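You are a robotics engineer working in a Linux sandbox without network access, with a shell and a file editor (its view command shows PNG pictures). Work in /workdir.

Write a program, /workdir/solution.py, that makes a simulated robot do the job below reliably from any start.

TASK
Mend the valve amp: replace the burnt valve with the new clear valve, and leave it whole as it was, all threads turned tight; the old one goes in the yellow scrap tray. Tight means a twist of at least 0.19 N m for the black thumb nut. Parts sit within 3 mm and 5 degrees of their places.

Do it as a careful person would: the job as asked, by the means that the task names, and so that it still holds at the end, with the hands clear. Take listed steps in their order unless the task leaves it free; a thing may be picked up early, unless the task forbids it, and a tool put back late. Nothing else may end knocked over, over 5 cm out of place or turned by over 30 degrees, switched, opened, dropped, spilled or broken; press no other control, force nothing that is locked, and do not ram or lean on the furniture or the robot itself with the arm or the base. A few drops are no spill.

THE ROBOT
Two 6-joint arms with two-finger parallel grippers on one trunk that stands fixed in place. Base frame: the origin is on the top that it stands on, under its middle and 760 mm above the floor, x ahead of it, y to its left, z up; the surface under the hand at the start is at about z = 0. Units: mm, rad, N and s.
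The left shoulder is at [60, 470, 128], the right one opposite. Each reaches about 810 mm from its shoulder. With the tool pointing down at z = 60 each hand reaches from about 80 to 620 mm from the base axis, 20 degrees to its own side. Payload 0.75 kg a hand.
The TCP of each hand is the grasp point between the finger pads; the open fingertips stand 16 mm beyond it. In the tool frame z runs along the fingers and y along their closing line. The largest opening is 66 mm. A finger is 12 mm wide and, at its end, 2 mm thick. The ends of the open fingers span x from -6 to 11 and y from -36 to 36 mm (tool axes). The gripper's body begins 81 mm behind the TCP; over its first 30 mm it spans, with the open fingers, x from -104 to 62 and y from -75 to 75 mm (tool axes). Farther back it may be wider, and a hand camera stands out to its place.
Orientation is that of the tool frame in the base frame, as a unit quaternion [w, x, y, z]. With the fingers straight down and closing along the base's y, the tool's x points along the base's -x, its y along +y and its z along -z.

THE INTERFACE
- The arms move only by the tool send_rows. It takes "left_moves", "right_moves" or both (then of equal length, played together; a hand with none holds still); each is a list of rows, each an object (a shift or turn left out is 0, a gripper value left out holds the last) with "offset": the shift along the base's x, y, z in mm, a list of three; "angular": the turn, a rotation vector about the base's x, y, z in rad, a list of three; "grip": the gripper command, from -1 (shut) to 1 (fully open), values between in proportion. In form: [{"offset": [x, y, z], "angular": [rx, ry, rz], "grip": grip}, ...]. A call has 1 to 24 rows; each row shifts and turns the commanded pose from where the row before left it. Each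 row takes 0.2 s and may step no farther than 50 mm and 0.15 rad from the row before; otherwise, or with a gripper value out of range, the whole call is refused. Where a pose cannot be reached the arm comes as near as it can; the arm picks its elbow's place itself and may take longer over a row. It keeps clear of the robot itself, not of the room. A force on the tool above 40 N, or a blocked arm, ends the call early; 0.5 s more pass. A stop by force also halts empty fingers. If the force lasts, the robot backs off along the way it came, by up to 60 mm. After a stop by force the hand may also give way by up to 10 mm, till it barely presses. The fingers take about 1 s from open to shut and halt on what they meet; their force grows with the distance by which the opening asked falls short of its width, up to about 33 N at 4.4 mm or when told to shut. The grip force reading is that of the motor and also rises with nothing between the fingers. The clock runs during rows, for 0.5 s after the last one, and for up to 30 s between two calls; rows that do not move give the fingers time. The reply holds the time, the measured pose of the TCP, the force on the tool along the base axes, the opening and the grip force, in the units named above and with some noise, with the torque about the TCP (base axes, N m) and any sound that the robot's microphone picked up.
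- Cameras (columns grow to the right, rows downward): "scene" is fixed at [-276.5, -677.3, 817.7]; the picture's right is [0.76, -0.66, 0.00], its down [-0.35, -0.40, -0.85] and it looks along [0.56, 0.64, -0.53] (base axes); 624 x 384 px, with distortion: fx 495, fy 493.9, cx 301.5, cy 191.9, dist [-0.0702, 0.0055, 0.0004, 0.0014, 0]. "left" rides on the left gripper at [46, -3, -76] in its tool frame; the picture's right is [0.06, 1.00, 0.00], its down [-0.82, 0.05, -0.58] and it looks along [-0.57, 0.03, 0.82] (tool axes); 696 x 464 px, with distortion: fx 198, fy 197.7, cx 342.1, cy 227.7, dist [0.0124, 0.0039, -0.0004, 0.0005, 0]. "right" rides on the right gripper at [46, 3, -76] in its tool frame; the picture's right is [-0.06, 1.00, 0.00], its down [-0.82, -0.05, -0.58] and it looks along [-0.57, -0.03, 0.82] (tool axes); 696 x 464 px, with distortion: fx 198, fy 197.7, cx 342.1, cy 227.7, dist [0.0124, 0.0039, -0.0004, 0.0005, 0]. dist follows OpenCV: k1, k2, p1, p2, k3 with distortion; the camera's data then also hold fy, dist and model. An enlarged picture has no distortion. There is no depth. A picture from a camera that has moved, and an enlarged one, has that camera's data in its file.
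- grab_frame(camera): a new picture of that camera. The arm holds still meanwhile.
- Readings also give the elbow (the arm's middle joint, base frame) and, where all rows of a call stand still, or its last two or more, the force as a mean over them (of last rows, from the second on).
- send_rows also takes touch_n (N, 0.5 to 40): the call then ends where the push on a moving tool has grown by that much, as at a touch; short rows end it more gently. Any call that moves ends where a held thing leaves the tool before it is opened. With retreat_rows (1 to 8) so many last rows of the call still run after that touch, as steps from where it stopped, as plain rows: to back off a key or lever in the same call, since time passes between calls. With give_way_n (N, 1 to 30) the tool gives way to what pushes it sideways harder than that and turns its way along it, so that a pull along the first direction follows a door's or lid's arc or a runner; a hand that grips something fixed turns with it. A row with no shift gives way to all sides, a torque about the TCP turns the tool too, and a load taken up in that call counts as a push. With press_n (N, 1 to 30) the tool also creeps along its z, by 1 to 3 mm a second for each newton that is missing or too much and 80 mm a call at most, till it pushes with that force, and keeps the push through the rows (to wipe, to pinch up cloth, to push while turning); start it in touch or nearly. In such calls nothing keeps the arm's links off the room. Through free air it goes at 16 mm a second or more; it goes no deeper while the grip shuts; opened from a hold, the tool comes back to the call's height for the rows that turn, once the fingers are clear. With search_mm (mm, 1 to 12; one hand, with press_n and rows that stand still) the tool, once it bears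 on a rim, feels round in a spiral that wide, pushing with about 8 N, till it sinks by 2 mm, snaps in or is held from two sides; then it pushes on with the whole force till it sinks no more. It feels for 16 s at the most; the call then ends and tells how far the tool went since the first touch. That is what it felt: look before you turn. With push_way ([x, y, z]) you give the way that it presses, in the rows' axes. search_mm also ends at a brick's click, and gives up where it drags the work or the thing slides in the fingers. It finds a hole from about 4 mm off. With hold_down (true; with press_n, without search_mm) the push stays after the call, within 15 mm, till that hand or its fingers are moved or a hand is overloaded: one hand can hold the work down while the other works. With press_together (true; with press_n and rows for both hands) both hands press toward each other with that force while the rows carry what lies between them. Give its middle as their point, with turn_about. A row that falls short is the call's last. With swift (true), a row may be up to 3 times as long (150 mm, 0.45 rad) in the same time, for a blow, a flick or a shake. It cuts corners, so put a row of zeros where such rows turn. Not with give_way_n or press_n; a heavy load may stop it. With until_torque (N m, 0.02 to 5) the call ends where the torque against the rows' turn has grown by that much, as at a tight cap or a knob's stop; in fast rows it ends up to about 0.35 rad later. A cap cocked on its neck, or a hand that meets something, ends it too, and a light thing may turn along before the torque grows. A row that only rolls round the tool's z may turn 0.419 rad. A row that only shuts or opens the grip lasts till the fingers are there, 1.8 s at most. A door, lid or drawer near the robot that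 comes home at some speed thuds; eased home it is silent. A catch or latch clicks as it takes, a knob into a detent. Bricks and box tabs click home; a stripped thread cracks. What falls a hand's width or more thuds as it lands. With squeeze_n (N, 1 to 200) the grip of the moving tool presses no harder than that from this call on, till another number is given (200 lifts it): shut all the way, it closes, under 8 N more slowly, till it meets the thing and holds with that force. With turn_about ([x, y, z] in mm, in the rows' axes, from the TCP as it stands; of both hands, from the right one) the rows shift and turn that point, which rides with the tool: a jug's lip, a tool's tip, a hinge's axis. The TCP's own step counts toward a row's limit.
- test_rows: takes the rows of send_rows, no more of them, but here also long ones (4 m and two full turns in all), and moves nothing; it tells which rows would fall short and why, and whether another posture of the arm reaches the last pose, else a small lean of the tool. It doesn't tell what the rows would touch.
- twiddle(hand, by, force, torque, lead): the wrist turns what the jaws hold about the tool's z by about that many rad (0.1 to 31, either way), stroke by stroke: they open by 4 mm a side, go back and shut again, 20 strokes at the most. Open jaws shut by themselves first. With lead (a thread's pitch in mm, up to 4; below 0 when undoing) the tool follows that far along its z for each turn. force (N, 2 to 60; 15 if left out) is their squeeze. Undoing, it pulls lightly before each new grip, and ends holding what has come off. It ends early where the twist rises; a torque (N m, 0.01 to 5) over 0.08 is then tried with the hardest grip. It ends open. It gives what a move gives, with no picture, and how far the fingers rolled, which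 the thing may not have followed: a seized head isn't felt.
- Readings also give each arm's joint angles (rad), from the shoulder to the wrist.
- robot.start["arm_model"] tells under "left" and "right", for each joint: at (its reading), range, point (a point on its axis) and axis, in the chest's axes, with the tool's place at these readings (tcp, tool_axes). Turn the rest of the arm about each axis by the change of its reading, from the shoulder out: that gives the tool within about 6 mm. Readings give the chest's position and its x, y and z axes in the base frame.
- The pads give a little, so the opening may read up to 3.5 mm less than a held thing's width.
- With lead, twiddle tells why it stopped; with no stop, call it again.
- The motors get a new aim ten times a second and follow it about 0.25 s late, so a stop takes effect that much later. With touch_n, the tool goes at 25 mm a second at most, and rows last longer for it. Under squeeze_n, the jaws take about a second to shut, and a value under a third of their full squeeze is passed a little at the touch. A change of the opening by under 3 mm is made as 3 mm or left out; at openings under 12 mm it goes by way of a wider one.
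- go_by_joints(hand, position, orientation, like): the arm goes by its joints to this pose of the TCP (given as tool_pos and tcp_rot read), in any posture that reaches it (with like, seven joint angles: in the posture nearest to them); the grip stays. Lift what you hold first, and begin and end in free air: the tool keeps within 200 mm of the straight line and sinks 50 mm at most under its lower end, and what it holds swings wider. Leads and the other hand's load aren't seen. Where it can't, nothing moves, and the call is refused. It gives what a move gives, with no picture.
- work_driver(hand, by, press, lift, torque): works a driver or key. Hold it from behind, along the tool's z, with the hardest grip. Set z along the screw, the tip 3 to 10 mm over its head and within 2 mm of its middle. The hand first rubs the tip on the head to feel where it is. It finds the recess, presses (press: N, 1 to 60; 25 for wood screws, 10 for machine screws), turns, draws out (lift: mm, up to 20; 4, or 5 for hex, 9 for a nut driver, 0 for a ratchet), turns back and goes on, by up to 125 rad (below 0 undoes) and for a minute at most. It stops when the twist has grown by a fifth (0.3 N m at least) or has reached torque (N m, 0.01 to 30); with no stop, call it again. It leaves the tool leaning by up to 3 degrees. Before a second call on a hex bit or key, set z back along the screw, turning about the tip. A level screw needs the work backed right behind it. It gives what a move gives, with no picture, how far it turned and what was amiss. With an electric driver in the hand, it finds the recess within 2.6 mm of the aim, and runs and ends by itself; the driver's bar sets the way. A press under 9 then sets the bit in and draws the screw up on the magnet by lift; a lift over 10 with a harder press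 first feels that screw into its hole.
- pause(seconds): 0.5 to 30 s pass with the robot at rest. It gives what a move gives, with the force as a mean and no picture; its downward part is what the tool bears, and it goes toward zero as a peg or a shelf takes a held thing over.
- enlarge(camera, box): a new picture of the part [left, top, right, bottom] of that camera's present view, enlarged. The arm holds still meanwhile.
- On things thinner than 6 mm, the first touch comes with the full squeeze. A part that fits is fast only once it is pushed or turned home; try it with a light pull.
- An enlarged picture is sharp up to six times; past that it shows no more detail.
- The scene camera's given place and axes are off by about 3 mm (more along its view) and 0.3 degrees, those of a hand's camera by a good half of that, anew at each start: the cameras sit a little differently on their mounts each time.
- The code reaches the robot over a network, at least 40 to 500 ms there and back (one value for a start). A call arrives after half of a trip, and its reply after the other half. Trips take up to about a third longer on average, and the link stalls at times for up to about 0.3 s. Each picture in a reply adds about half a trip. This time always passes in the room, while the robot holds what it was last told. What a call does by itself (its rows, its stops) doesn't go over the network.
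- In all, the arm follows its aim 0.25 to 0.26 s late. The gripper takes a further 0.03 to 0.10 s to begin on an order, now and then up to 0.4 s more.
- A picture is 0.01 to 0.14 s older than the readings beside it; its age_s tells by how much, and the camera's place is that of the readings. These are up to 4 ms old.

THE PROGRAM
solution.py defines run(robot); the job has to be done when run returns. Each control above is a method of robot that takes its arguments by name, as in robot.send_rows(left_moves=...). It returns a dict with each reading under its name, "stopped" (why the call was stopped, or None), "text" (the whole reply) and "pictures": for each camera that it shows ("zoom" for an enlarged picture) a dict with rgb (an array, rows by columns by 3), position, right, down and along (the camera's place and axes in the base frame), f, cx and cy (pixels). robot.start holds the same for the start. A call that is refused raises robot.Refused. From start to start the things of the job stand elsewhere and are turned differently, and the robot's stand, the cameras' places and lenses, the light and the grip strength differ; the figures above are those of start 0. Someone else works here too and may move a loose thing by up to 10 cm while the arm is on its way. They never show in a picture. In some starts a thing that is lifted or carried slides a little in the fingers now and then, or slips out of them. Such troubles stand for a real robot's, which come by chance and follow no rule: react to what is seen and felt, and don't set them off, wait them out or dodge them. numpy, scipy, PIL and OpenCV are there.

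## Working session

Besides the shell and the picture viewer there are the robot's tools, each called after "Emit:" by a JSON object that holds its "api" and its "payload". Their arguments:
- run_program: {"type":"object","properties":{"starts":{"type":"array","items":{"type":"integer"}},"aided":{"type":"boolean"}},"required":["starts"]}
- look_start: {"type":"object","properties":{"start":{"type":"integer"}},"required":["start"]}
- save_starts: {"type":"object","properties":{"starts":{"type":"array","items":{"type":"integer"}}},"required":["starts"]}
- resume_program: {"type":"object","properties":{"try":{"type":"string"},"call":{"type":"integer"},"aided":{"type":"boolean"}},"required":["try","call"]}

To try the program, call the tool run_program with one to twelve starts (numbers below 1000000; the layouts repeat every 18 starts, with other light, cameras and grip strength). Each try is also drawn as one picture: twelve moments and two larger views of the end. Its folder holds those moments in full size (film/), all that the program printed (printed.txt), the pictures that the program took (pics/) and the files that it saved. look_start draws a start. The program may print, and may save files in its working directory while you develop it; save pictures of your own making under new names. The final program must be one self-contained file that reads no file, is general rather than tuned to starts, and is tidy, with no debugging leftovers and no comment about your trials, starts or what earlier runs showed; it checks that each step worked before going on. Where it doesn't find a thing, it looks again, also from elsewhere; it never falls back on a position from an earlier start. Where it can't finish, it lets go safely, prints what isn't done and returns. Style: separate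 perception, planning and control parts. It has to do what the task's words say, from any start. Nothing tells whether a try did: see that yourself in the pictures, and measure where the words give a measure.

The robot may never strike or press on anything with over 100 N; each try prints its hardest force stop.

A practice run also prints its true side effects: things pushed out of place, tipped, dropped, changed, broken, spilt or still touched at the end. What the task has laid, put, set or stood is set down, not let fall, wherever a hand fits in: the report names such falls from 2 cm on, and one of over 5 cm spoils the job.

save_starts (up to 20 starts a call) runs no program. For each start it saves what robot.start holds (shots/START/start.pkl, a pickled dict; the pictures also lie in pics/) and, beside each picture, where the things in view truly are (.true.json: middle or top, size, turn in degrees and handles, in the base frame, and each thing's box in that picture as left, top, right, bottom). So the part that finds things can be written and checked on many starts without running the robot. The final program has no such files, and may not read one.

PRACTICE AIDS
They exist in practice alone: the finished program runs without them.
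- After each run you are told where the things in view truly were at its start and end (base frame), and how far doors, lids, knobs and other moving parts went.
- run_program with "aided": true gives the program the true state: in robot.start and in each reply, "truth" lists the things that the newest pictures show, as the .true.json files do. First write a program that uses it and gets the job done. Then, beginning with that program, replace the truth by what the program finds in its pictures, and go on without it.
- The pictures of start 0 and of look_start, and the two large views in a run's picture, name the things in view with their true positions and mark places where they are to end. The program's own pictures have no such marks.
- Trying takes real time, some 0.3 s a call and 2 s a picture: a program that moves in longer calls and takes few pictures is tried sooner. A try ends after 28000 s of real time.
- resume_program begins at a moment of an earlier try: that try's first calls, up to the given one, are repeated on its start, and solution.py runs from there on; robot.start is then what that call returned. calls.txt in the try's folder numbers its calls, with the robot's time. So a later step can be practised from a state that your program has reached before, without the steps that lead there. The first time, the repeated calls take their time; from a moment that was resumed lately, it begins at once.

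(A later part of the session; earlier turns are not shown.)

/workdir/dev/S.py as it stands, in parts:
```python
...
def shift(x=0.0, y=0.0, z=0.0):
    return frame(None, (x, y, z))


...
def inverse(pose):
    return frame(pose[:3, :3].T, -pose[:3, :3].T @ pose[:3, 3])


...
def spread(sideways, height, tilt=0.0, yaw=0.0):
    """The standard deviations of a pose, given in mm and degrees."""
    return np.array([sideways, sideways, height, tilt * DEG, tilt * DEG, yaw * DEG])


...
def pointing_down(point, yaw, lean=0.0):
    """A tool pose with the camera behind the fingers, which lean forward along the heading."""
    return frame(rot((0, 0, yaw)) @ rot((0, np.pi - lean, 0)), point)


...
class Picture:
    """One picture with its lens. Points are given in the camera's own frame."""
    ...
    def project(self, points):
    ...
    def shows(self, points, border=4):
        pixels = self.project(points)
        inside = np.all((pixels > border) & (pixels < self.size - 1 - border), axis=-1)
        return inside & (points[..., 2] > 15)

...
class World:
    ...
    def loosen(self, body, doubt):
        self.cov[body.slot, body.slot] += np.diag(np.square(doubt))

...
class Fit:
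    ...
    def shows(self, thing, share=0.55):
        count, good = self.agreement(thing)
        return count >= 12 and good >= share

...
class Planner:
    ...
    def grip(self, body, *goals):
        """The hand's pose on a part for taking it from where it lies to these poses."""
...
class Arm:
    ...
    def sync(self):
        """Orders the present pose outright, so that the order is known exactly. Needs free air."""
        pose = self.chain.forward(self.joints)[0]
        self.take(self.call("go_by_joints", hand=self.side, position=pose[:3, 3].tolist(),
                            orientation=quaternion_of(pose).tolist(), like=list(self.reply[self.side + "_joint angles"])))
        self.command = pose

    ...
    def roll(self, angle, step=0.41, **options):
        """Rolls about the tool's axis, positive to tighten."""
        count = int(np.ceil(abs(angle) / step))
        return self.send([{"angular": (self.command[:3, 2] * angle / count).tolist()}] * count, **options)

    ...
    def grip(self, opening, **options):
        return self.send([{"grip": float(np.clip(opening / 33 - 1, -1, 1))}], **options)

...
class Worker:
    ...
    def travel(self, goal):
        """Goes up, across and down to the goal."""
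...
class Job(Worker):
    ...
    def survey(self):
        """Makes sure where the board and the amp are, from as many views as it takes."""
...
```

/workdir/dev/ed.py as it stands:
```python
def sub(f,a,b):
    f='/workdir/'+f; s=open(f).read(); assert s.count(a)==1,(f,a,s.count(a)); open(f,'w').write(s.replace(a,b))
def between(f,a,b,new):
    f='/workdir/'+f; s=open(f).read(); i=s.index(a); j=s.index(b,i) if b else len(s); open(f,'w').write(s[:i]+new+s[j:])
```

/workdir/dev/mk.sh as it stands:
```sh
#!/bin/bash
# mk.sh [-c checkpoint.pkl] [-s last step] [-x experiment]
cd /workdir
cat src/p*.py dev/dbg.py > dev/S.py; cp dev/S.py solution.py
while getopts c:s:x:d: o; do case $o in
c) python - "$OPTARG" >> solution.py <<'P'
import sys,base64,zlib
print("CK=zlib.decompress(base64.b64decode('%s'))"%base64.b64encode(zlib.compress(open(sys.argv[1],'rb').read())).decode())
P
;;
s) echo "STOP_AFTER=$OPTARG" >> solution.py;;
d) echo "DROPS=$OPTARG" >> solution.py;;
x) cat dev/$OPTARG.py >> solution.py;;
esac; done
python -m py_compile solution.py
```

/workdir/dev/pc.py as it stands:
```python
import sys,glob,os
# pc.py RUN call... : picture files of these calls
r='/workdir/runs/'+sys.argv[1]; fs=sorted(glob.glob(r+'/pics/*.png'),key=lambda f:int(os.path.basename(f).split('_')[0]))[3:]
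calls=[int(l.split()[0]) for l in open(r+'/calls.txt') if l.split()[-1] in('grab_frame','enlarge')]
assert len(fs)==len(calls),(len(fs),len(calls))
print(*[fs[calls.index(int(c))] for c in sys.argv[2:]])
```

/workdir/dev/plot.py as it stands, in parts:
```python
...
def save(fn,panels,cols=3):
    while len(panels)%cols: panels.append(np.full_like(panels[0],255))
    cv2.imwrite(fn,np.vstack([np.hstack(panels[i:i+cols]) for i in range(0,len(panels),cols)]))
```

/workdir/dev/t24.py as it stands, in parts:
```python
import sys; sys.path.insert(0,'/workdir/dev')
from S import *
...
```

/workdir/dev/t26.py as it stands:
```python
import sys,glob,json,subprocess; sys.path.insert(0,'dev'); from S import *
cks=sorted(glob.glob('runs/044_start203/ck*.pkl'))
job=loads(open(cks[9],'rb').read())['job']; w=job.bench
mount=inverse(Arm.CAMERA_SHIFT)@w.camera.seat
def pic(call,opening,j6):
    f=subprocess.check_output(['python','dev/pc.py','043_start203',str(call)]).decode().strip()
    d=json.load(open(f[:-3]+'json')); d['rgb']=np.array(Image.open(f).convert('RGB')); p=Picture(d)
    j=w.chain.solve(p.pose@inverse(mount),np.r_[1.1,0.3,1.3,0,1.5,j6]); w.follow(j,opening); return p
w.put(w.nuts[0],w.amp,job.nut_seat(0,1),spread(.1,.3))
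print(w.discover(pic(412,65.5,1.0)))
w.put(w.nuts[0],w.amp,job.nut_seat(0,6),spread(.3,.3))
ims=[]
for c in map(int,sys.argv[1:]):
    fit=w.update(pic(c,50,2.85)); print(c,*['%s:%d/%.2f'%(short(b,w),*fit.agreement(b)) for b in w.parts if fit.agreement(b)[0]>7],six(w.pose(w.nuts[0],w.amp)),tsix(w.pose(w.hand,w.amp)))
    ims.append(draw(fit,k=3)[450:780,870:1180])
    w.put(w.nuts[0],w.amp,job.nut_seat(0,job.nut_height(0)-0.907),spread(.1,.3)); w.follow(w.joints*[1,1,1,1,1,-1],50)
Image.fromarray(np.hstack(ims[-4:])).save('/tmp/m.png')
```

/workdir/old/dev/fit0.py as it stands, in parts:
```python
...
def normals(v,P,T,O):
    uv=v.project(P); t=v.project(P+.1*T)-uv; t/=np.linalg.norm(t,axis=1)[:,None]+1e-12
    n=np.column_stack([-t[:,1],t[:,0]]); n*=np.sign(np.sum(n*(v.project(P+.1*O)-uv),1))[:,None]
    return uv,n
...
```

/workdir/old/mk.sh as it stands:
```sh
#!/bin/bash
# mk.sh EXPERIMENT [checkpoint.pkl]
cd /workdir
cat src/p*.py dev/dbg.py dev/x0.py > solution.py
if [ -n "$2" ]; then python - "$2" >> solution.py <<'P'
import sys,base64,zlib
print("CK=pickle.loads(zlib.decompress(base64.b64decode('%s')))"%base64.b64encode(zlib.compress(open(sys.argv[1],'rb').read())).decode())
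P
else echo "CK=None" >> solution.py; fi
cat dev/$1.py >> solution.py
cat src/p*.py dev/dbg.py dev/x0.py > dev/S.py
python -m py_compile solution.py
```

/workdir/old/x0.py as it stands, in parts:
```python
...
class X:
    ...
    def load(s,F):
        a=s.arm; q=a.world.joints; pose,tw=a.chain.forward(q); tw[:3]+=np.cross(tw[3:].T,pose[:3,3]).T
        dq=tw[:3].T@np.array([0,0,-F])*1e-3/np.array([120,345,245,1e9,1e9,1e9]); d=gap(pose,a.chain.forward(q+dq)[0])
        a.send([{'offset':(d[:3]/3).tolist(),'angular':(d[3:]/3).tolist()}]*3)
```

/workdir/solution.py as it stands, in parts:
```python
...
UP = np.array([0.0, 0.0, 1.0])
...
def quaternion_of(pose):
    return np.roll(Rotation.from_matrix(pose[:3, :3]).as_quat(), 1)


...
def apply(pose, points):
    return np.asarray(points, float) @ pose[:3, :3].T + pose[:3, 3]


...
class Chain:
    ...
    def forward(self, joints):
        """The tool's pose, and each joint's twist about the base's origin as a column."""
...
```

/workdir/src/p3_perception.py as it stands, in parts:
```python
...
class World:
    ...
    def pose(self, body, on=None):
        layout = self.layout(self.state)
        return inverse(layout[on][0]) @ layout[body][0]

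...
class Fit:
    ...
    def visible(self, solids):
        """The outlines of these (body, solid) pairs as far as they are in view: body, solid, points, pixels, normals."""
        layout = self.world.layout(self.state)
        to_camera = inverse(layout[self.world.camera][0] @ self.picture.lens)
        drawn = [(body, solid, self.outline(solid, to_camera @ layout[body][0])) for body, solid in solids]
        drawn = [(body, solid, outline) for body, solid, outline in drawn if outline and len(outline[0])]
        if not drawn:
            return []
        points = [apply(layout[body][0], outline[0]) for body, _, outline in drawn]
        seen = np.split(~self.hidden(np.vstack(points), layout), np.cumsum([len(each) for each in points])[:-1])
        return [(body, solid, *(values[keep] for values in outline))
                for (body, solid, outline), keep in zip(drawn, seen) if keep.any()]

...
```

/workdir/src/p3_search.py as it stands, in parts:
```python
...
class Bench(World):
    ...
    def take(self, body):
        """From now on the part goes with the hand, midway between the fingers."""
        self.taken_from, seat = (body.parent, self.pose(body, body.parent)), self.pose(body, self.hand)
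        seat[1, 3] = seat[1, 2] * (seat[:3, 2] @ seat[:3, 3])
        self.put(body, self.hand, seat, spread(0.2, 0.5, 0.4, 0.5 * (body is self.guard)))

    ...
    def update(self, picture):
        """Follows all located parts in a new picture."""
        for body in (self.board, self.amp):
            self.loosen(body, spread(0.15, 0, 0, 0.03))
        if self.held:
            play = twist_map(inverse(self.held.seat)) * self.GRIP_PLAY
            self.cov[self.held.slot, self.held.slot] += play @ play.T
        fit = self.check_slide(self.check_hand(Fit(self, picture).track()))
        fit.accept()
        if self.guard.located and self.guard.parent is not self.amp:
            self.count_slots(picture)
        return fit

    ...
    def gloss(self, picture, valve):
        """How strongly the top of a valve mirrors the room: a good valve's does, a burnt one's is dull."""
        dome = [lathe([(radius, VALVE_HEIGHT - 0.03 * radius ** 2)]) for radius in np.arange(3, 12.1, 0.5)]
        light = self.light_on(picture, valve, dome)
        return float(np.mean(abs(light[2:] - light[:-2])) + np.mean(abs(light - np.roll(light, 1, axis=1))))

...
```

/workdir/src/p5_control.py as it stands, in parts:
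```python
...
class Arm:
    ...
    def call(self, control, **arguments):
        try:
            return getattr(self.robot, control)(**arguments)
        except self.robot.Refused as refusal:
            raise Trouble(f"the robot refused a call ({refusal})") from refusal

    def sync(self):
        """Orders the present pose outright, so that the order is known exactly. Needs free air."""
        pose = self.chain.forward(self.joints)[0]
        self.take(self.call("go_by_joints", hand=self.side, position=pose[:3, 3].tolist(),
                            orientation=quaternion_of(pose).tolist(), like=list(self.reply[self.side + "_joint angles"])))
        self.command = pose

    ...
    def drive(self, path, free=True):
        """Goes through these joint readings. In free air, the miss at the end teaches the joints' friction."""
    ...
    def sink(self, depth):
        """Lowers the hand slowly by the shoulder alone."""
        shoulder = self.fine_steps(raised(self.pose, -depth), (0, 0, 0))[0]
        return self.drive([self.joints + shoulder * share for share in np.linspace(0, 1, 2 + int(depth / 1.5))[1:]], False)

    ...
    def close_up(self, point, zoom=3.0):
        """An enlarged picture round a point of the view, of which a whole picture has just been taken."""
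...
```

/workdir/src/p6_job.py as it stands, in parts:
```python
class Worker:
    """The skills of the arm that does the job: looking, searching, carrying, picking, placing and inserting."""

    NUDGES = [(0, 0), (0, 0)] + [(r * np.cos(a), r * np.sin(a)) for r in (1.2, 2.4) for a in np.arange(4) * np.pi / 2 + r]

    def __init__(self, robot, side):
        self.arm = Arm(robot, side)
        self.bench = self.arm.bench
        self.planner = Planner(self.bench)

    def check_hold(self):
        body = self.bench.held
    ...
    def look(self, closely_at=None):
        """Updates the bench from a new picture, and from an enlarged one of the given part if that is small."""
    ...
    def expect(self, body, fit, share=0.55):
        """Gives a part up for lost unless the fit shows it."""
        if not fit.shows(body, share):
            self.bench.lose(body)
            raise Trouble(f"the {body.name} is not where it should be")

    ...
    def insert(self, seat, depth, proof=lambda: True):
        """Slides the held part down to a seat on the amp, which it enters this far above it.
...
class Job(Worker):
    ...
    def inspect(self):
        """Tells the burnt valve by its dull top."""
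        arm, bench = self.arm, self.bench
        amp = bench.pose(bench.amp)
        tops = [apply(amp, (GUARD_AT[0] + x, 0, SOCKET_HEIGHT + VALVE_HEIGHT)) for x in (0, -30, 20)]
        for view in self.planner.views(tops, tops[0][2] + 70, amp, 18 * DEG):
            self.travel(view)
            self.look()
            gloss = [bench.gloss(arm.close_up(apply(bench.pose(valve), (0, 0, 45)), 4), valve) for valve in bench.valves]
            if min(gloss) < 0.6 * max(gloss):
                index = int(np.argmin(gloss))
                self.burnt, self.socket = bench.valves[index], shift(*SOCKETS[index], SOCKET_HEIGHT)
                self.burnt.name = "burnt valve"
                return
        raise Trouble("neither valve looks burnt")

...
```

View /tmp/m.png

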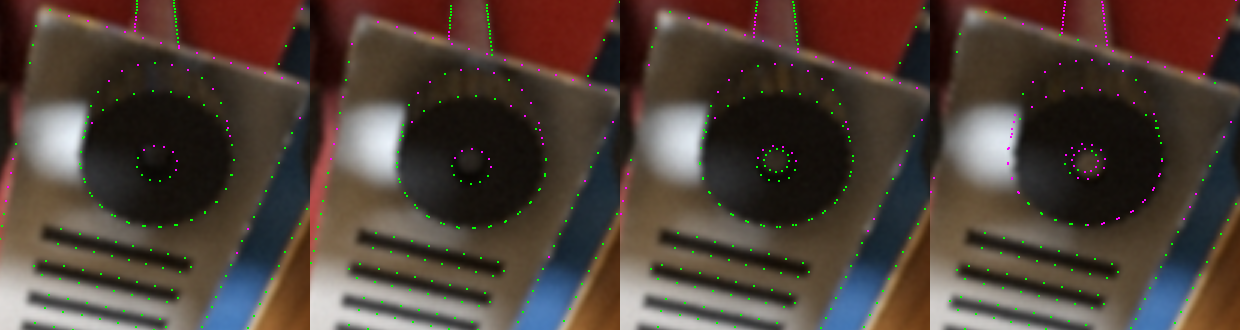

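```bash
cd /workdir && cat > /tmp/e1.py <<'E'
import sys; sys.path.insert(0,'/workdir/dev')
from ed import *
sub('src/p3_search.py','''            self.loosen(body, spread(0.15, 0, 0, 0.03))
''','''            self.loosen(body, spread(0.15, 0, 0, 0.03))
        if self.guard.parent is self.amp:
            self.loosen(self.guard, spread(0.25, 0, 0, 0.1))
''')
sub('src/p6_job.py','''        """Gives a part up for lost unless the fit shows it."""
        if not fit.shows(body, share):
''','''        """Gives a part up for lost unless the fit shows it, or else a second and close look."""
        if not fit.shows(body, share) and not self.look(body).shows(body, share):
''')
E
python /tmp/e1.py; bash dev/mk.sh; python dev/t26.py 354 361 367 377 384 393 404
```

```text
True
354 board:91/0.80 amp:106/0.75 guard:335/0.93 nut0:73/0.82 [-24.59 -91.98 146.85   0.     0.     0.  ] [-25.18 -92.6  164.49  -0.77  -0.32 103.47]
361 board:90/0.80 amp:107/0.78 guard:335/0.93 nut0:72/0.86 [-24.96 -91.99 145.83   0.     0.     0.  ] [-24.93 -92.81 165.24  -0.35  -0.12 103.91]
367 board:91/0.84 amp:106/0.85 guard:335/0.94 nut0:72/0.85 [-24.97 -91.99 144.86   0.     0.     0.  ] [-24.34 -92.96 164.33  -0.48  -0.15 103.65]
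377 board:88/0.81 amp:109/0.83 guard:340/0.94 nut0:73/0.79 [-24.98 -91.99 143.86   0.     0.     0.  ] [-25.91 -91.25 162.27  -0.09   0.31 103.06]
384 board:91/0.85 amp:107/0.81 guard:340/0.94 nut0:70/0.76 [-24.97 -91.99 142.9    0.     0.     0.  ] [-24.77 -92.65 163.54  -0.45  -0.02 103.35]
393 board:88/0.84 amp:122/0.80 guard:340/0.95 nut0:72/0.78 [-24.98 -91.99 141.95   0.     0.     0.  ] [-25.97 -91.59 160.85   0.07   0.36 103.79]
404 board:88/0.80 amp:124/0.50 guard:344/0.96 nut0:74/0.47 [-25.04 -91.98 141.19   0.     0.     0.  ] [-26.   -91.02 159.27   0.25   0.61 103.84]
```

```bash
cd /workdir && for v in "0.4, 0, 0, 0.2" "0.7, 0, 0, 0.3" "0.5, 0.1, 0.1, 0.2"; do bash dev/mk.sh; sed -i "s/spread(0.25, 0, 0, 0.1)/spread($v)/" dev/S.py; sed -i 's/,tsix(w.pose(w.hand,w.amp)))$/,tsix(w.pose(w.hand,w.amp)),six(w.pose(w.guard,w.amp)))/' dev/t26.py; python dev/t26.py 354 361 367 377 384 393 404 | tail -2; done
```

```text
393 board:88/0.84 amp:121/0.81 guard:340/0.95 nut0:72/0.78 [-24.98 -91.99 141.9    0.     0.     0.  ] [-25.96 -91.6  160.8    0.07   0.36 103.79] [-25.23  -0.03 141.03   0.01  -0.    -0.04]
404 board:88/0.80 amp:124/0.55 guard:345/0.96 nut0:74/0.58 [-25.03 -91.98 141.12   0.     0.     0.  ] [-25.7  -91.08 159.17   0.28   0.67 103.82] [-24.47  -0.24 141.04   0.01  -0.    -0.11]
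393 board:88/0.83 amp:121/0.81 guard:340/0.95 nut0:72/0.78 [-24.98 -91.99 141.84   0.     0.     0.  ] [-25.96 -91.61 160.77   0.08   0.36 103.79] [-25.23  -0.08 141.04   0.    -0.    -0.04]
404 board:88/0.80 amp:123/0.55 guard:345/0.96 nut0:74/0.66 [-25.02 -91.97 141.04   0.     0.     0.  ] [-25.52 -91.12 159.12   0.3    0.71 103.8 ] [-24.24  -0.32 141.04   0.    -0.    -0.14]
393 board:88/0.84 amp:121/0.81 guard:339/0.97 nut0:72/0.78 [-24.98 -91.99 141.91   0.     0.     0.  ] [-25.95 -91.69 160.94   0.11   0.36 103.79] [-25.21  -0.27 141.36   0.    -0.01  -0.03]
404 board:88/0.80 amp:123/0.58 guard:345/0.97 nut0:74/0.68 [-25.03 -91.97 141.13   0.     0.     0.  ] [-25.56 -91.19 159.33   0.32   0.72 103.8 ] [-24.3   -0.5  141.39   0.     0.01  -0.12]
```

```bash
cd /workdir && cat > /tmp/e1.py <<'E'
import sys; sys.path.insert(0,'/workdir/dev')
from ed import *
sub('src/p3_search.py','spread(0.25, 0, 0, 0.1)','spread(0.6, 0, 0, 0.25)')
sub('src/p3_perception.py','''"""The outlines of these (body, solid) pairs as far as they are in view: body, solid, points, pixels, normals."""''','''"""What is in view of the outlines of these (body, solid) pairs: body, solid, points, pixels, normals."""''')
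sub('src/p5_control.py','''        pose = self.chain.forward(self.joints)[0]
        self.take(self.call("go_by_joints", hand=self.side, position=pose[:3, 3].tolist(),
                            orientation=quaternion_of(pose).tolist(), like=list(self.reply[self.side + "_joint angles"])))''','''        pose, posture = self.chain.forward(self.joints)[0], list(self.reply[self.side + "_joint angles"])
        self.take(self.call("go_by_joints", hand=self.side, position=pose[:3, 3].tolist(),
                            orientation=quaternion_of(pose).tolist(), like=posture))''')
sub('src/p5_control.py','''        return self.drive([self.joints + shoulder * share for share in np.linspace(0, 1, 2 + int(depth / 1.5))[1:]], False)''','''        shares = np.linspace(0, 1, 2 + int(depth / 1.5))[1:]
        return self.drive([self.joints + shoulder * share for share in shares], free=False)''')
sub('src/p6_job.py','''    NUDGES = [(0, 0), (0, 0)] + [(r * np.cos(a), r * np.sin(a)) for r in (1.2, 2.4) for a in np.arange(4) * np.pi / 2 + r]''','''    NUDGES = [(0, 0), (0, 0), (0.4, 1.1), (-1.1, 0.4), (-0.4, -1.1), (1.1, -0.4),
              (-1.7, 1.7), (-1.7, -1.7), (1.7, -1.7), (1.7, 1.7)]''')
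sub('src/p6_job.py','''            gloss = [bench.gloss(arm.close_up(apply(bench.pose(valve), (0, 0, 45)), 4), valve) for valve in bench.valves]''','''            gloss = [bench.gloss(arm.close_up(apply(bench.pose(valve), 45 * UP), 4), valve) for valve in bench.valves]''')
E
python /tmp/e1.py; bash dev/mk.sh -d "{int(s):('mid',float(np.random.default_rng().uniform(*((.05,.5) if s<7 else (.5,.97))))) for s in np.random.default_rng().choice([1,2,3,6,7,8,9,10],3,replace=False)}"; tail -1 solution.py
```

```text
DROPS={int(s):('mid',float(np.random.default_rng().uniform(*((.05,.5) if s<7 else (.5,.97))))) for s in np.random.default_rng().choice([1,2,3,6,7,8,9,10],3,replace=False)}
```

Emit:
{"api": "run_program", "payload": {"starts": [101,102,103,104], "aided": true}}

```text
start 101: the program ran to its end; ended at 905 s after 843 calls; force stops 0; side effects: none; picture: runs/045_start101/film.png
truly, at the start (base frame, mm): red valve amp middle [258.0, 150.0, 88.0], turned -90.0 degrees; steel valve guard middle [240.0, 150.0, 146.0], turned -90.0 degrees; clear valve middle [240.0, 186.0, 103.0], turned -90.0 degrees; clear valve middle [220.0, -35.0, 54.0], turned -90.0 degrees; black thumb nut middle [240.0, 242.0, 158.0], turned -90.0 degrees; black thumb nut middle [240.0, 58.0, 158.0], turned -90.0 degrees; burnt valve middle [240.0, 114.0, 103.0], turned -90.0 degrees; amp scrap top [309.0, -82.0, 15.0], turned -90.0 degrees; music box lid middle [268.0, -630.0, 80.0], turned to -0.0 degrees (shut 0.0, open 100.0); coffee mill crank middle [490.0, -383.0, 101.0], turned to 0.0 degrees (shut 0.0, open 360.0); coffee bean jar middle [470.0, -470.0, 50.0], turned -90.0 degrees; valve amp leaflet middle [464.0, 356.0, 133.0], turned -90.0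 degrees; coffee pot middle [270.0, -263.0, 45.0], turned 90.0 degrees; music box crank middle [280.0, -657.0, 40.0], turned to 0.0 degrees (shut 0.0, open 360.0); music box middle [270.0, -630.0, 38.0], turned -90.0 degrees; tea glass middle [450.0, -620.0, 43.0], turned 90.0 degrees
truly, at the end (base frame, mm): red valve amp middle [258.0, 150.0, 88.0], turned -90.0 degrees; steel valve guard middle [240.0, 150.0, 146.0], turned -90.0 degrees; clear valve middle [240.0, 186.0, 103.0], turned -90.0 degrees; clear valve middle [240.0, 114.0, 103.0], turned -89.0 degrees; black thumb nut middle [237.0, 296.0, 23.0], turned 7.0 degrees; black thumb nut middle [240.0, 58.0, 158.0], turned -117.0 degrees; burnt valve middle [308.0, -77.0, 31.0], turned -173.0 degrees; amp scrap top [309.0, -82.0, 15.0], turned -90.0 degrees; music box lid middle [268.0, -630.0, 80.0], turned to -0.0 degrees (shut 0.0, open 100.0); coffee mill crank middle [490.0, -383.0, 101.0], turned to 0.0 degrees (shut 0.0, open 360.0); coffee bean jar middle [470.0, -470.0, 50.0], turned -90.0 degrees; repair work board middle [265.0, 150.0, 13.0], turned -90.0 degrees; yellow scrap tray middle [309.0, -82.0, 22.0], turned -90.0 degrees; coffee pot middle [270.0, -263.0, 45.0], turned 90.0 degrees; music box crank middle [280.0, -657.0, 40.0], turned to 0.0 degrees (shut 0.0, open 360.0); music box middle [270.0, -630.0, 38.0], turned -90.0 degrees
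truly, parts that move: music box lid turns from 0 (shut) to 100 (open) degrees: -0 at the start, -0 to -0 on the way, -0 at the end; coffee mill crank turns from 0 (shut) to 360 (open) degrees: 0 at the start, 0 to 0 on the way, 0 at the end; music box crank turns from 0 (shut) to 360 (open) degrees: 0 at the start, 0 to 0 on the way, 0 at the end; soda stand head slides from 0 (shut) to 150 (open) mm: 0 at the start, 0 to 0 on the way, 0 at the end; soda siphon stand gas button slides from 0 (shut) to 6 (open) mm: -0 at the start, -0 to -0 on the way, -0 at the end
Trouble: the guard has left the fingers.
Trouble: the thumb nut has left the fingers.
Trouble: the thumb nut has left the fingers.
Trouble: the thumb nut is nowhere to be seen.
Trouble: the thumb nut is nowhere to be seen.
Trouble: the thumb nut is nowhere to be seen.
Trouble: the thumb nut is nowhere to be seen.
Not done: screw the second thumb nut tight; take the hand away.

start 102: the program ran to its end; ended at 173 s after 142 calls; force stops 0; side effects: none; picture: runs/045_start102/film.png
truly, at the start (base frame, mm): red valve amp middle [258.0, 150.0, 88.0], turned -90.0 degrees; steel valve guard middle [240.0, 150.0, 146.0], turned -90.0 degrees; clear valve middle [240.0, 186.0, 103.0], turned -90.0 degrees; clear valve middle [220.0, -35.0, 54.0], turned -90.0 degrees; black thumb nut middle [240.0, 242.0, 158.0], turned -90.0 degrees; black thumb nut middle [240.0, 58.0, 158.0], turned -90.0 degrees; burnt valve middle [240.0, 114.0, 103.0], turned -90.0 degrees; amp scrap top [309.0, -82.0, 15.0], turned -90.0 degrees; valve amp leaflet middle [464.0, 356.0, 133.0], turned -90.0 degrees; music box lid middle [268.0, -630.0, 80.0], turned to -0.0 degrees (shut 0.0,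 open 100.0); coffee mill crank middle [490.0, -383.0, 101.0], turned to 0.0 degrees (shut 0.0, open 360.0); coffee bean jar middle [470.0, -470.0, 50.0], turned -90.0 degrees; music box crank middle [280.0, -657.0, 40.0], turned to 0.0 degrees (shut 0.0, open 360.0); music box middle [270.0, -630.0, 38.0], turned -90.0 degrees; coffee pot middle [270.0, -263.0, 45.0], turned 90.0 degrees; tea glass middle [450.0, -620.0, 43.0], turned 90.0 degrees
truly, at the end (base frame, mm): red valve amp middle [258.0, 150.0, 88.0], turned -90.0 degrees; steel valve guard middle [240.0, 150.0, 146.0], turned -90.0 degrees; clear valve middle [240.0, 186.0, 103.0], turned -90.0 degrees; clear valve middle [220.0, -35.0, 54.0], turned -90.0 degrees; black thumb nut middle [240.0, 242.0, 158.0], turned -90.0 degrees; black thumb nut middle [294.0, 1.0, 17.0], turned -119.0 degrees; burnt valve middle [240.0, 114.0, 103.0], turned -90.0 degrees; amp scrap top [310.0, -83.0, 15.0], turned -90.0 degrees; music box lid middle [268.0, -630.0, 80.0], turned to -0.0 degrees (shut 0.0, open 100.0); soda stand head middle [530.0, 70.0, 385.0], slid to 0.0 (shut 0.0, open 150.0); coffee mill crank middle [490.0, -383.0, 101.0], turned to 0.0 degrees (shut 0.0, open 360.0); soda siphon stand gas button middle [530.0, 70.0, 411.0], slid to -0.0 (shut 0.0, open 6.0); repair work board middle [265.0, 150.0, 13.0], turned -90.0 degrees; coffee bean jar middle [470.0, -470.0, 50.0], turned -90.0 degrees; music box crank middle [280.0, -657.0, 40.0], turned to 0.0 degrees (shut 0.0, open 360.0); music box middle [270.0, -630.0, 38.0], turned -90.0 degrees
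truly, parts that move: music box lid turns from 0 (shut) to 100 (open) degrees: -0 at the start, -0 to -0 on the way, -0 at the end; coffee mill crank turns from 0 (shut) to 360 (open) degrees: 0 at the start, 0 to 0 on the way, 0 at the end; music box crank turns from 0 (shut) to 360 (open) degrees: 0 at the start, 0 to 0 on the way, 0 at the end; soda stand head slides from 0 (shut) to 150 (open) mm: 0 at the start, 0 to 0 on the way, 0 at the end; soda siphon stand gas button slides from 0 (shut) to 6 (open) mm: -0 at the start, -0 to -0 on the way, -0 at the end
Trouble: the thumb nut has left the fingers.
Trouble: the hand can't get at the thumb nut.
Trouble: the hand can't get at the thumb nut.
Trouble: the hand can't get at the thumb nut.
Trouble: the hand can't get at the thumb nut.
Not done: take off the first thumb nut; take off the second thumb nut; take off the guard; tell which valve is burnt; pull the burnt valve; lay the burnt valve in the scrap tray; plug in the new valve; put the guard back; screw the first thumb nut tight; screw the second thumb nut tight; take the hand away.

start 103: the program ran to its end; ended at 350 s after 486 calls; force stops 0; side effects: none; picture: runs/045_start103/film.png
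truly, at the start (base frame, mm): red valve amp middle [258.0, 150.0, 88.0], turned -90.0 degrees; steel valve guard middle [240.0, 150.0, 146.0], turned -90.0 degrees; clear valve middle [240.0, 186.0, 103.0], turned -90.0 degrees; clear valve middle [220.0, -35.0, 54.0], turned -90.0 degrees; black thumb nut middle [240.0, 242.0, 158.0], turned -90.0 degrees; black thumb nut middle [240.0, 58.0, 158.0], turned -90.0 degrees; burnt valve middle [240.0, 114.0, 103.0], turned -90.0 degrees; amp scrap top [309.0, -82.0, 15.0], turned -90.0 degrees; music box lid middle [268.0, -630.0, 80.0], turned to -0.0 degrees (shut 0.0, open 100.0); coffee mill crank middle [490.0, -383.0, 101.0], turned to 0.0 degrees (shut 0.0, open 360.0); coffee bean jar middle [470.0, -470.0, 50.0], turned -90.0 degrees; music box crank middle [280.0, -657.0, 40.0], turned to 0.0 degrees (shut 0.0, open 360.0); music box middle [270.0, -630.0, 38.0], turned -90.0 degrees; valve amp leaflet middle [464.0, 356.0, 133.0], turned -90.0 degrees; coffee pot middle [270.0, -263.0, 45.0], turned 90.0 degrees; tea glass middle [450.0, -620.0, 43.0], turned 90.0 degrees
truly, at the end (base frame, mm): red valve amp middle [258.0, 150.0, 88.0], turned -90.0 degrees; steel valve guard middle [240.0, 150.0, 146.0], turned -90.0 degrees; clear valve middle [240.0, 186.0, 103.0], turned -90.0 degrees; clear valve middle [220.0, -35.0, 54.0], turned -90.0 degrees; black thumb nut middle [240.0, 242.0, 158.0], turned -90.0 degrees; black thumb nut middle [237.0, 3.0, 23.0], turned -6.0 degrees; burnt valve middle [240.0, 114.0, 103.0], turned -90.0 degrees; amp scrap top [309.0, -82.0, 15.0], turned -90.0 degrees; music box lid middle [268.0, -630.0, 80.0], turned to -0.0 degrees (shut 0.0, open 100.0); coffee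 mill crank middle [490.0, -383.0, 101.0], turned to 0.0 degrees (shut 0.0, open 360.0); coffee bean jar middle [470.0, -470.0, 50.0], turned -90.0 degrees; music box crank middle [280.0, -657.0, 40.0], turned to 0.0 degrees (shut 0.0, open 360.0); music box middle [270.0, -630.0, 38.0], turned -90.0 degrees; coffee pot middle [270.0, -263.0, 45.0], turned 90.0 degrees; tea glass middle [450.0, -620.0, 43.0], turned 90.0 degrees; coffee mill middle [503.0, -290.0, 118.0], turned -90.0 degrees
truly, parts that move: music box lid turns from 0 (shut) to 100 (open) degrees: -0 at the start, -0 to -0 on the way, -0 at the end; coffee mill crank turns from 0 (shut) to 360 (open) degrees: 0 at the start, 0 to 0 on the way, 0 at the end; music box crank turns from 0 (shut) to 360 (open) degrees: 0 at the start, 0 to 0 on the way, 0 at the end; soda stand head slides from 0 (shut) to 150 (open) mm: 0 at the start, 0 to 0 on the way, 0 at the end; soda siphon stand gas button slides from 0 (shut) to 6 (open) mm: -0 at the start, -0 to -0 on the way, -0 at the end
Trouble: the thumb nut has left the fingers.
Trouble: the thumb nut is nowhere to be seen.
Trouble: the thumb nut is nowhere to be seen.
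Trouble: the thumb nut is nowhere to be seen.
Trouble: the thumb nut is nowhere to be seen.
Not done: take off the first thumb nut; take off the second thumb nut; take off the guard; tell which valve is burnt; pull the burnt valve; lay the burnt valve in the scrap tray; plug in the new valve; put the guard back; screw the first thumb nut tight; screw the second thumb nut tight; take the hand away.

start 104: the program ran to its end; ended at 204 s after 116 calls; force stops 0; side effects: none; picture: runs/045_start104/film.png
truly, at the start (base frame, mm): red valve amp middle [258.0, 150.0, 88.0], turned -90.0 degrees; steel valve guard middle [240.0, 150.0, 146.0], turned -90.0 degrees; clear valve middle [240.0, 186.0, 103.0], turned -90.0 degrees; clear valve middle [220.0, -35.0, 54.0], turned -90.0 degrees; black thumb nut middle [240.0, 242.0, 158.0], turned -90.0 degrees; black thumb nut middle [240.0, 58.0, 158.0], turned -90.0 degrees; burnt valve middle [240.0, 114.0, 103.0], turned -90.0 degrees; amp scrap top [309.0, -82.0, 15.0], turned -90.0 degrees; music box lid middle [268.0, -630.0, 80.0], turned to -0.0 degrees (shut 0.0, open 100.0); coffee mill crank middle [490.0, -383.0, 101.0], turned to 0.0 degrees (shut 0.0, open 360.0); valve amp leaflet middle [464.0, 356.0, 133.0], turned -90.0 degrees; soda stand head middle [530.0, 70.0, 385.0], slid to 0.0 (shut 0.0, open 150.0); soda siphon stand gas button middle [530.0, 70.0, 411.0], slid to -0.0 (shut 0.0, open 6.0); coffee bean jar middle [470.0, -470.0, 50.0], turned -90.0 degrees; coffee pot middle [270.0, -263.0, 45.0], turned 90.0 degrees; music box crank middle [280.0, -657.0, 40.0], turned to 0.0 degrees (shut 0.0, open 360.0)
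truly, at the end (base frame, mm): red valve amp middle [258.0, 150.0, 88.0], turned -90.0 degrees; steel valve guard middle [240.0, 150.0, 146.0], turned -90.0 degrees; clear valve middle [240.0, 186.0, 103.0], turned -90.0 degrees; clear valve middle [220.0, -35.0, 54.0], turned -90.0 degrees; black thumb nut middle [240.0, 242.0, 158.0], turned -90.0 degrees; black thumb nut middle [316.0, 13.0, 17.0], turned -89.0 degrees; burnt valve middle [240.0, 114.0, 103.0], turned -90.0 degrees; amp scrap top [309.0, -96.0, 15.0], turned -83.0 degrees; music box lid middle [268.0, -630.0, 80.0], turned to -0.0 degrees (shut 0.0, open 100.0); soda stand head middle [530.0, 70.0, 385.0], slid to 0.0 (shut 0.0, open 150.0); coffee mill crank middle [490.0, -383.0, 101.0], turned to 0.0 degrees (shut 0.0, open 360.0); soda siphon stand gas button middle [530.0, 70.0, 411.0], slid to -0.0 (shut 0.0, open 6.0); repair work board middle [265.0, 150.0, 13.0], turned -90.0 degrees; coffee bean jar middle [470.0, -470.0, 50.0], turned -90.0 degrees; coffee pot middle [270.0, -263.0, 45.0], turned 90.0 degrees; music box crank middle [280.0, -657.0, 40.0], turned to 0.0 degrees (shut 0.0, open 360.0)
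truly, parts that move: music box lid turns from 0 (shut) to 100 (open) degrees: -0 at the start, -0 to -0 on the way, -0 at the end; coffee mill crank turns from 0 (shut) to 360 (open) degrees: 0 at the start, 0 to 0 on the way, 0 at the end; soda stand head slides from 0 (shut) to 150 (open) mm: 0 at the start, 0 to 0 on the way, 0 at the end; soda siphon stand gas button slides from 0 (shut) to 6 (open) mm: -0 at the start, -0 to -0 on the way, -0 at the end; music box crank turns from 0 (shut) to 360 (open) degrees: 0 at the start, 0 to 0 on the way, 0 at the end
Trouble: the thumb nut has left the fingers.
Trouble: the hand can't get at the thumb nut.
Trouble: the hand can't get at the thumb nut.
Trouble: the hand can't get at the thumb nut.
Trouble: the hand can't get at the thumb nut.
Not done: take off the first thumb nut; take off the second thumb nut; take off the guard; tell which valve is burnt; pull the burnt valve; lay the burnt valve in the scrap tray; plug in the new valve; put the guard back; screw the first thumb nut tight; screw the second thumb nut tight; take the hand away.
```

```bash
cd /workdir && grep -h "confirm True" -A3 runs/045_start101/log.txt | cut -c1-150; grep -h "TEST" runs/045*/log.txt; cat > dev/x2.py <<'E'
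def EXPERIMENT(job):
    arm=job.arm; arm.sync(); job.survey(); sc=Picture(arm.robot.start['pictures']['scene']); out=[]
    p=np.array([200,60,300.]); a=np.arctan2(*(p-sc.pose[:3,3])[1::-1])
    job.travel(pointing_down(p,a-np.pi/2)); arm.grip(40); job.look()
    for k in range(4):
        c=sc.project(apply(inverse(sc.pose),apply(arm.pose,(0,0,-70))))
        r=arm.call('enlarge',camera='scene',box=[int(c[0]-78),int(c[1]-60),int(c[0]+78),int(c[1]+60)])
        out.append((r['pictures']['zoom'],arm.pose))
        if k<3: arm.roll([np.pi/2,-np.pi,-np.pi/2.2][k])
    pickle.dump(out,open('hand.pkl','wb'))
E
bash dev/mk.sh -x x2
```

```text
   confirm True [241.0 151.8 151.5 0.1 -0.1 -0.1] mid [241.0 151.8 151.5]
   T steel valve guard [240.0, 150.0, 146.0] -90.0 0
- travel
#170 2r [-2.6 1.1 1.5] -0.01 t 269.2 p [247.8 150.5 330.3] J6 1.091 F [1.7 -3.1 3.0] T [0.03 0.08 -0.01] op 65.7 0.2  
--
   confirm True [242.3 210.4 152.1 0.6 0.1 0.6] mid [242.3 210.4 152.1]
   T black thumb nut [273.0, 421.0, 17.0] -113.0 0
   T black thumb nut [238.0, 207.0, 158.0] -110.0 0
   offset nut0 148.8 0.2 0.6
** TEST mid 0.19542411383171293
** TEST mid 0.5841823416122659
** TEST mid 0.7227186542720548
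** TEST mid 0.1791453239168364
** TEST mid 0.422430654270363
** TEST mid 0.07084120481657011
```

Emit:
{"api": "run_program", "payload": {"starts": [115], "aided": true}}

```text
start 115: the program ran to its end; ended at 17 s after 14 calls; force stops 0; side effects: none; picture: runs/046_start115/film.png
truly, at the start (base frame, mm): red valve amp middle [258.0, 150.0, 88.0], turned -90.0 degrees; steel valve guard middle [240.0, 150.0, 146.0], turned -90.0 degrees; clear valve middle [240.0, 186.0, 103.0], turned -90.0 degrees; clear valve middle [220.0, -35.0, 54.0], turned -90.0 degrees; black thumb nut middle [240.0, 242.0, 158.0], turned -90.0 degrees; black thumb nut middle [240.0, 58.0, 158.0], turned -90.0 degrees; burnt valve middle [240.0, 114.0, 103.0], turned -90.0 degrees; amp scrap top [309.0, -82.0, 15.0], turned -90.0 degrees; valve amp leaflet middle [464.0, 356.0, 133.0], turned -90.0 degrees; music box lid middle [268.0, -630.0, 80.0], turned to -0.0 degrees (shut 0.0, open 100.0); coffee mill crank middle [490.0, -383.0, 101.0], turned to 0.0 degrees (shut 0.0, open 360.0); coffee bean jar middle [470.0, -470.0, 50.0], turned -90.0 degrees; music box crank middle [280.0, -657.0, 40.0], turned to 0.0 degrees (shut 0.0, open 360.0); music box middle [270.0, -630.0, 38.0], turned -90.0 degrees; coffee pot middle [270.0, -263.0, 45.0], turned 90.0 degrees; tea glass middle [450.0, -620.0, 43.0], turned 90.0 degrees
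truly, at the end (base frame, mm): red valve amp middle [258.0, 150.0, 88.0], turned -90.0 degrees; steel valve guard middle [240.0, 150.0, 146.0], turned -90.0 degrees; clear valve middle [240.0, 186.0, 103.0], turned -90.0 degrees; clear valve middle [220.0, -35.0, 54.0], turned -90.0 degrees; black thumb nut middle [240.0, 242.0, 158.0], turned -90.0 degrees; black thumb nut middle [240.0, 58.0, 158.0], turned -90.0 degrees; burnt valve middle [240.0, 114.0, 103.0], turned -90.0 degrees; amp scrap top [309.0, -82.0, 15.0], turned -90.0 degrees; music box lid middle [268.0, -630.0, 80.0], turned to -0.0 degrees (shut 0.0, open 100.0); coffee mill crank middle [490.0, -383.0, 101.0], turned to 0.0 degrees (shut 0.0, open 360.0); repair work board middle [265.0, 150.0, 13.0], turned -90.0 degrees; coffee bean jar middle [470.0, -470.0, 50.0], turned -90.0 degrees; yellow scrap tray middle [309.0, -82.0, 22.0], turned -90.0 degrees; music box crank middle [280.0, -657.0, 40.0], turned to 0.0 degrees (shut 0.0, open 360.0); music box middle [270.0, -630.0, 38.0], turned -90.0 degrees; coffee pot middle [270.0, -263.0, 45.0], turned 90.0 degrees
truly, parts that move: music box lid turns from 0 (shut) to 100 (open) degrees: -0 at the start, -0 to -0 on the way, -0 at the end; coffee mill crank turns from 0 (shut) to 360 (open) degrees: 0 at the start, 0 to 0 on the way, 0 at the end; music box crank turns from 0 (shut) to 360 (open) degrees: 0 at the start, 0 to 0 on the way, 0 at the end; soda stand head slides from 0 (shut) to 150 (open) mm: 0 at the start, 0 to 0 on the way, 0 at the end; soda siphon stand gas button slides from 0 (shut) to 6 (open) mm: -0 at the start, -0 to -0 on the way, -0 at the end
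```

```bash
cd /workdir && cat > dev/t27.py <<'E'
import sys; sys.path.insert(0,'dev'); from S import *
ims=[]
for k,(d,H) in enumerate(pickle.load(open('runs/046_start115/hand.pkl','rb'))):
    p=Picture(d); im=np.ascontiguousarray((255*(p.rgb/255)**0.55).astype(np.uint8)); H=shift(-8,-5,-1)@H
    P=lambda q: tuple(int(v) for v in p.project(apply(inverse(p.pose)@H,q)))
    ax=np.eye(3)[1 if k%2 else 0]
    for u in range(-100,101,20):
        for z in range(-160,21,20): cv2.circle(im,P(u*ax+z*UP),2 if u and z%80 else 3,(0,255,0) if u and z%80 else (255,255,0),-1)
    cv2.putText(im,'+'+'xy'[k%2],P(105*ax),0,0.6,(255,0,0),2)
    ims.append(im)
Image.fromarray(np.vstack([np.hstack(ims[:2]),np.hstack(ims[2:])])).save('/tmp/m.png')
E
python dev/t27.py
```

```text
(no output)
```

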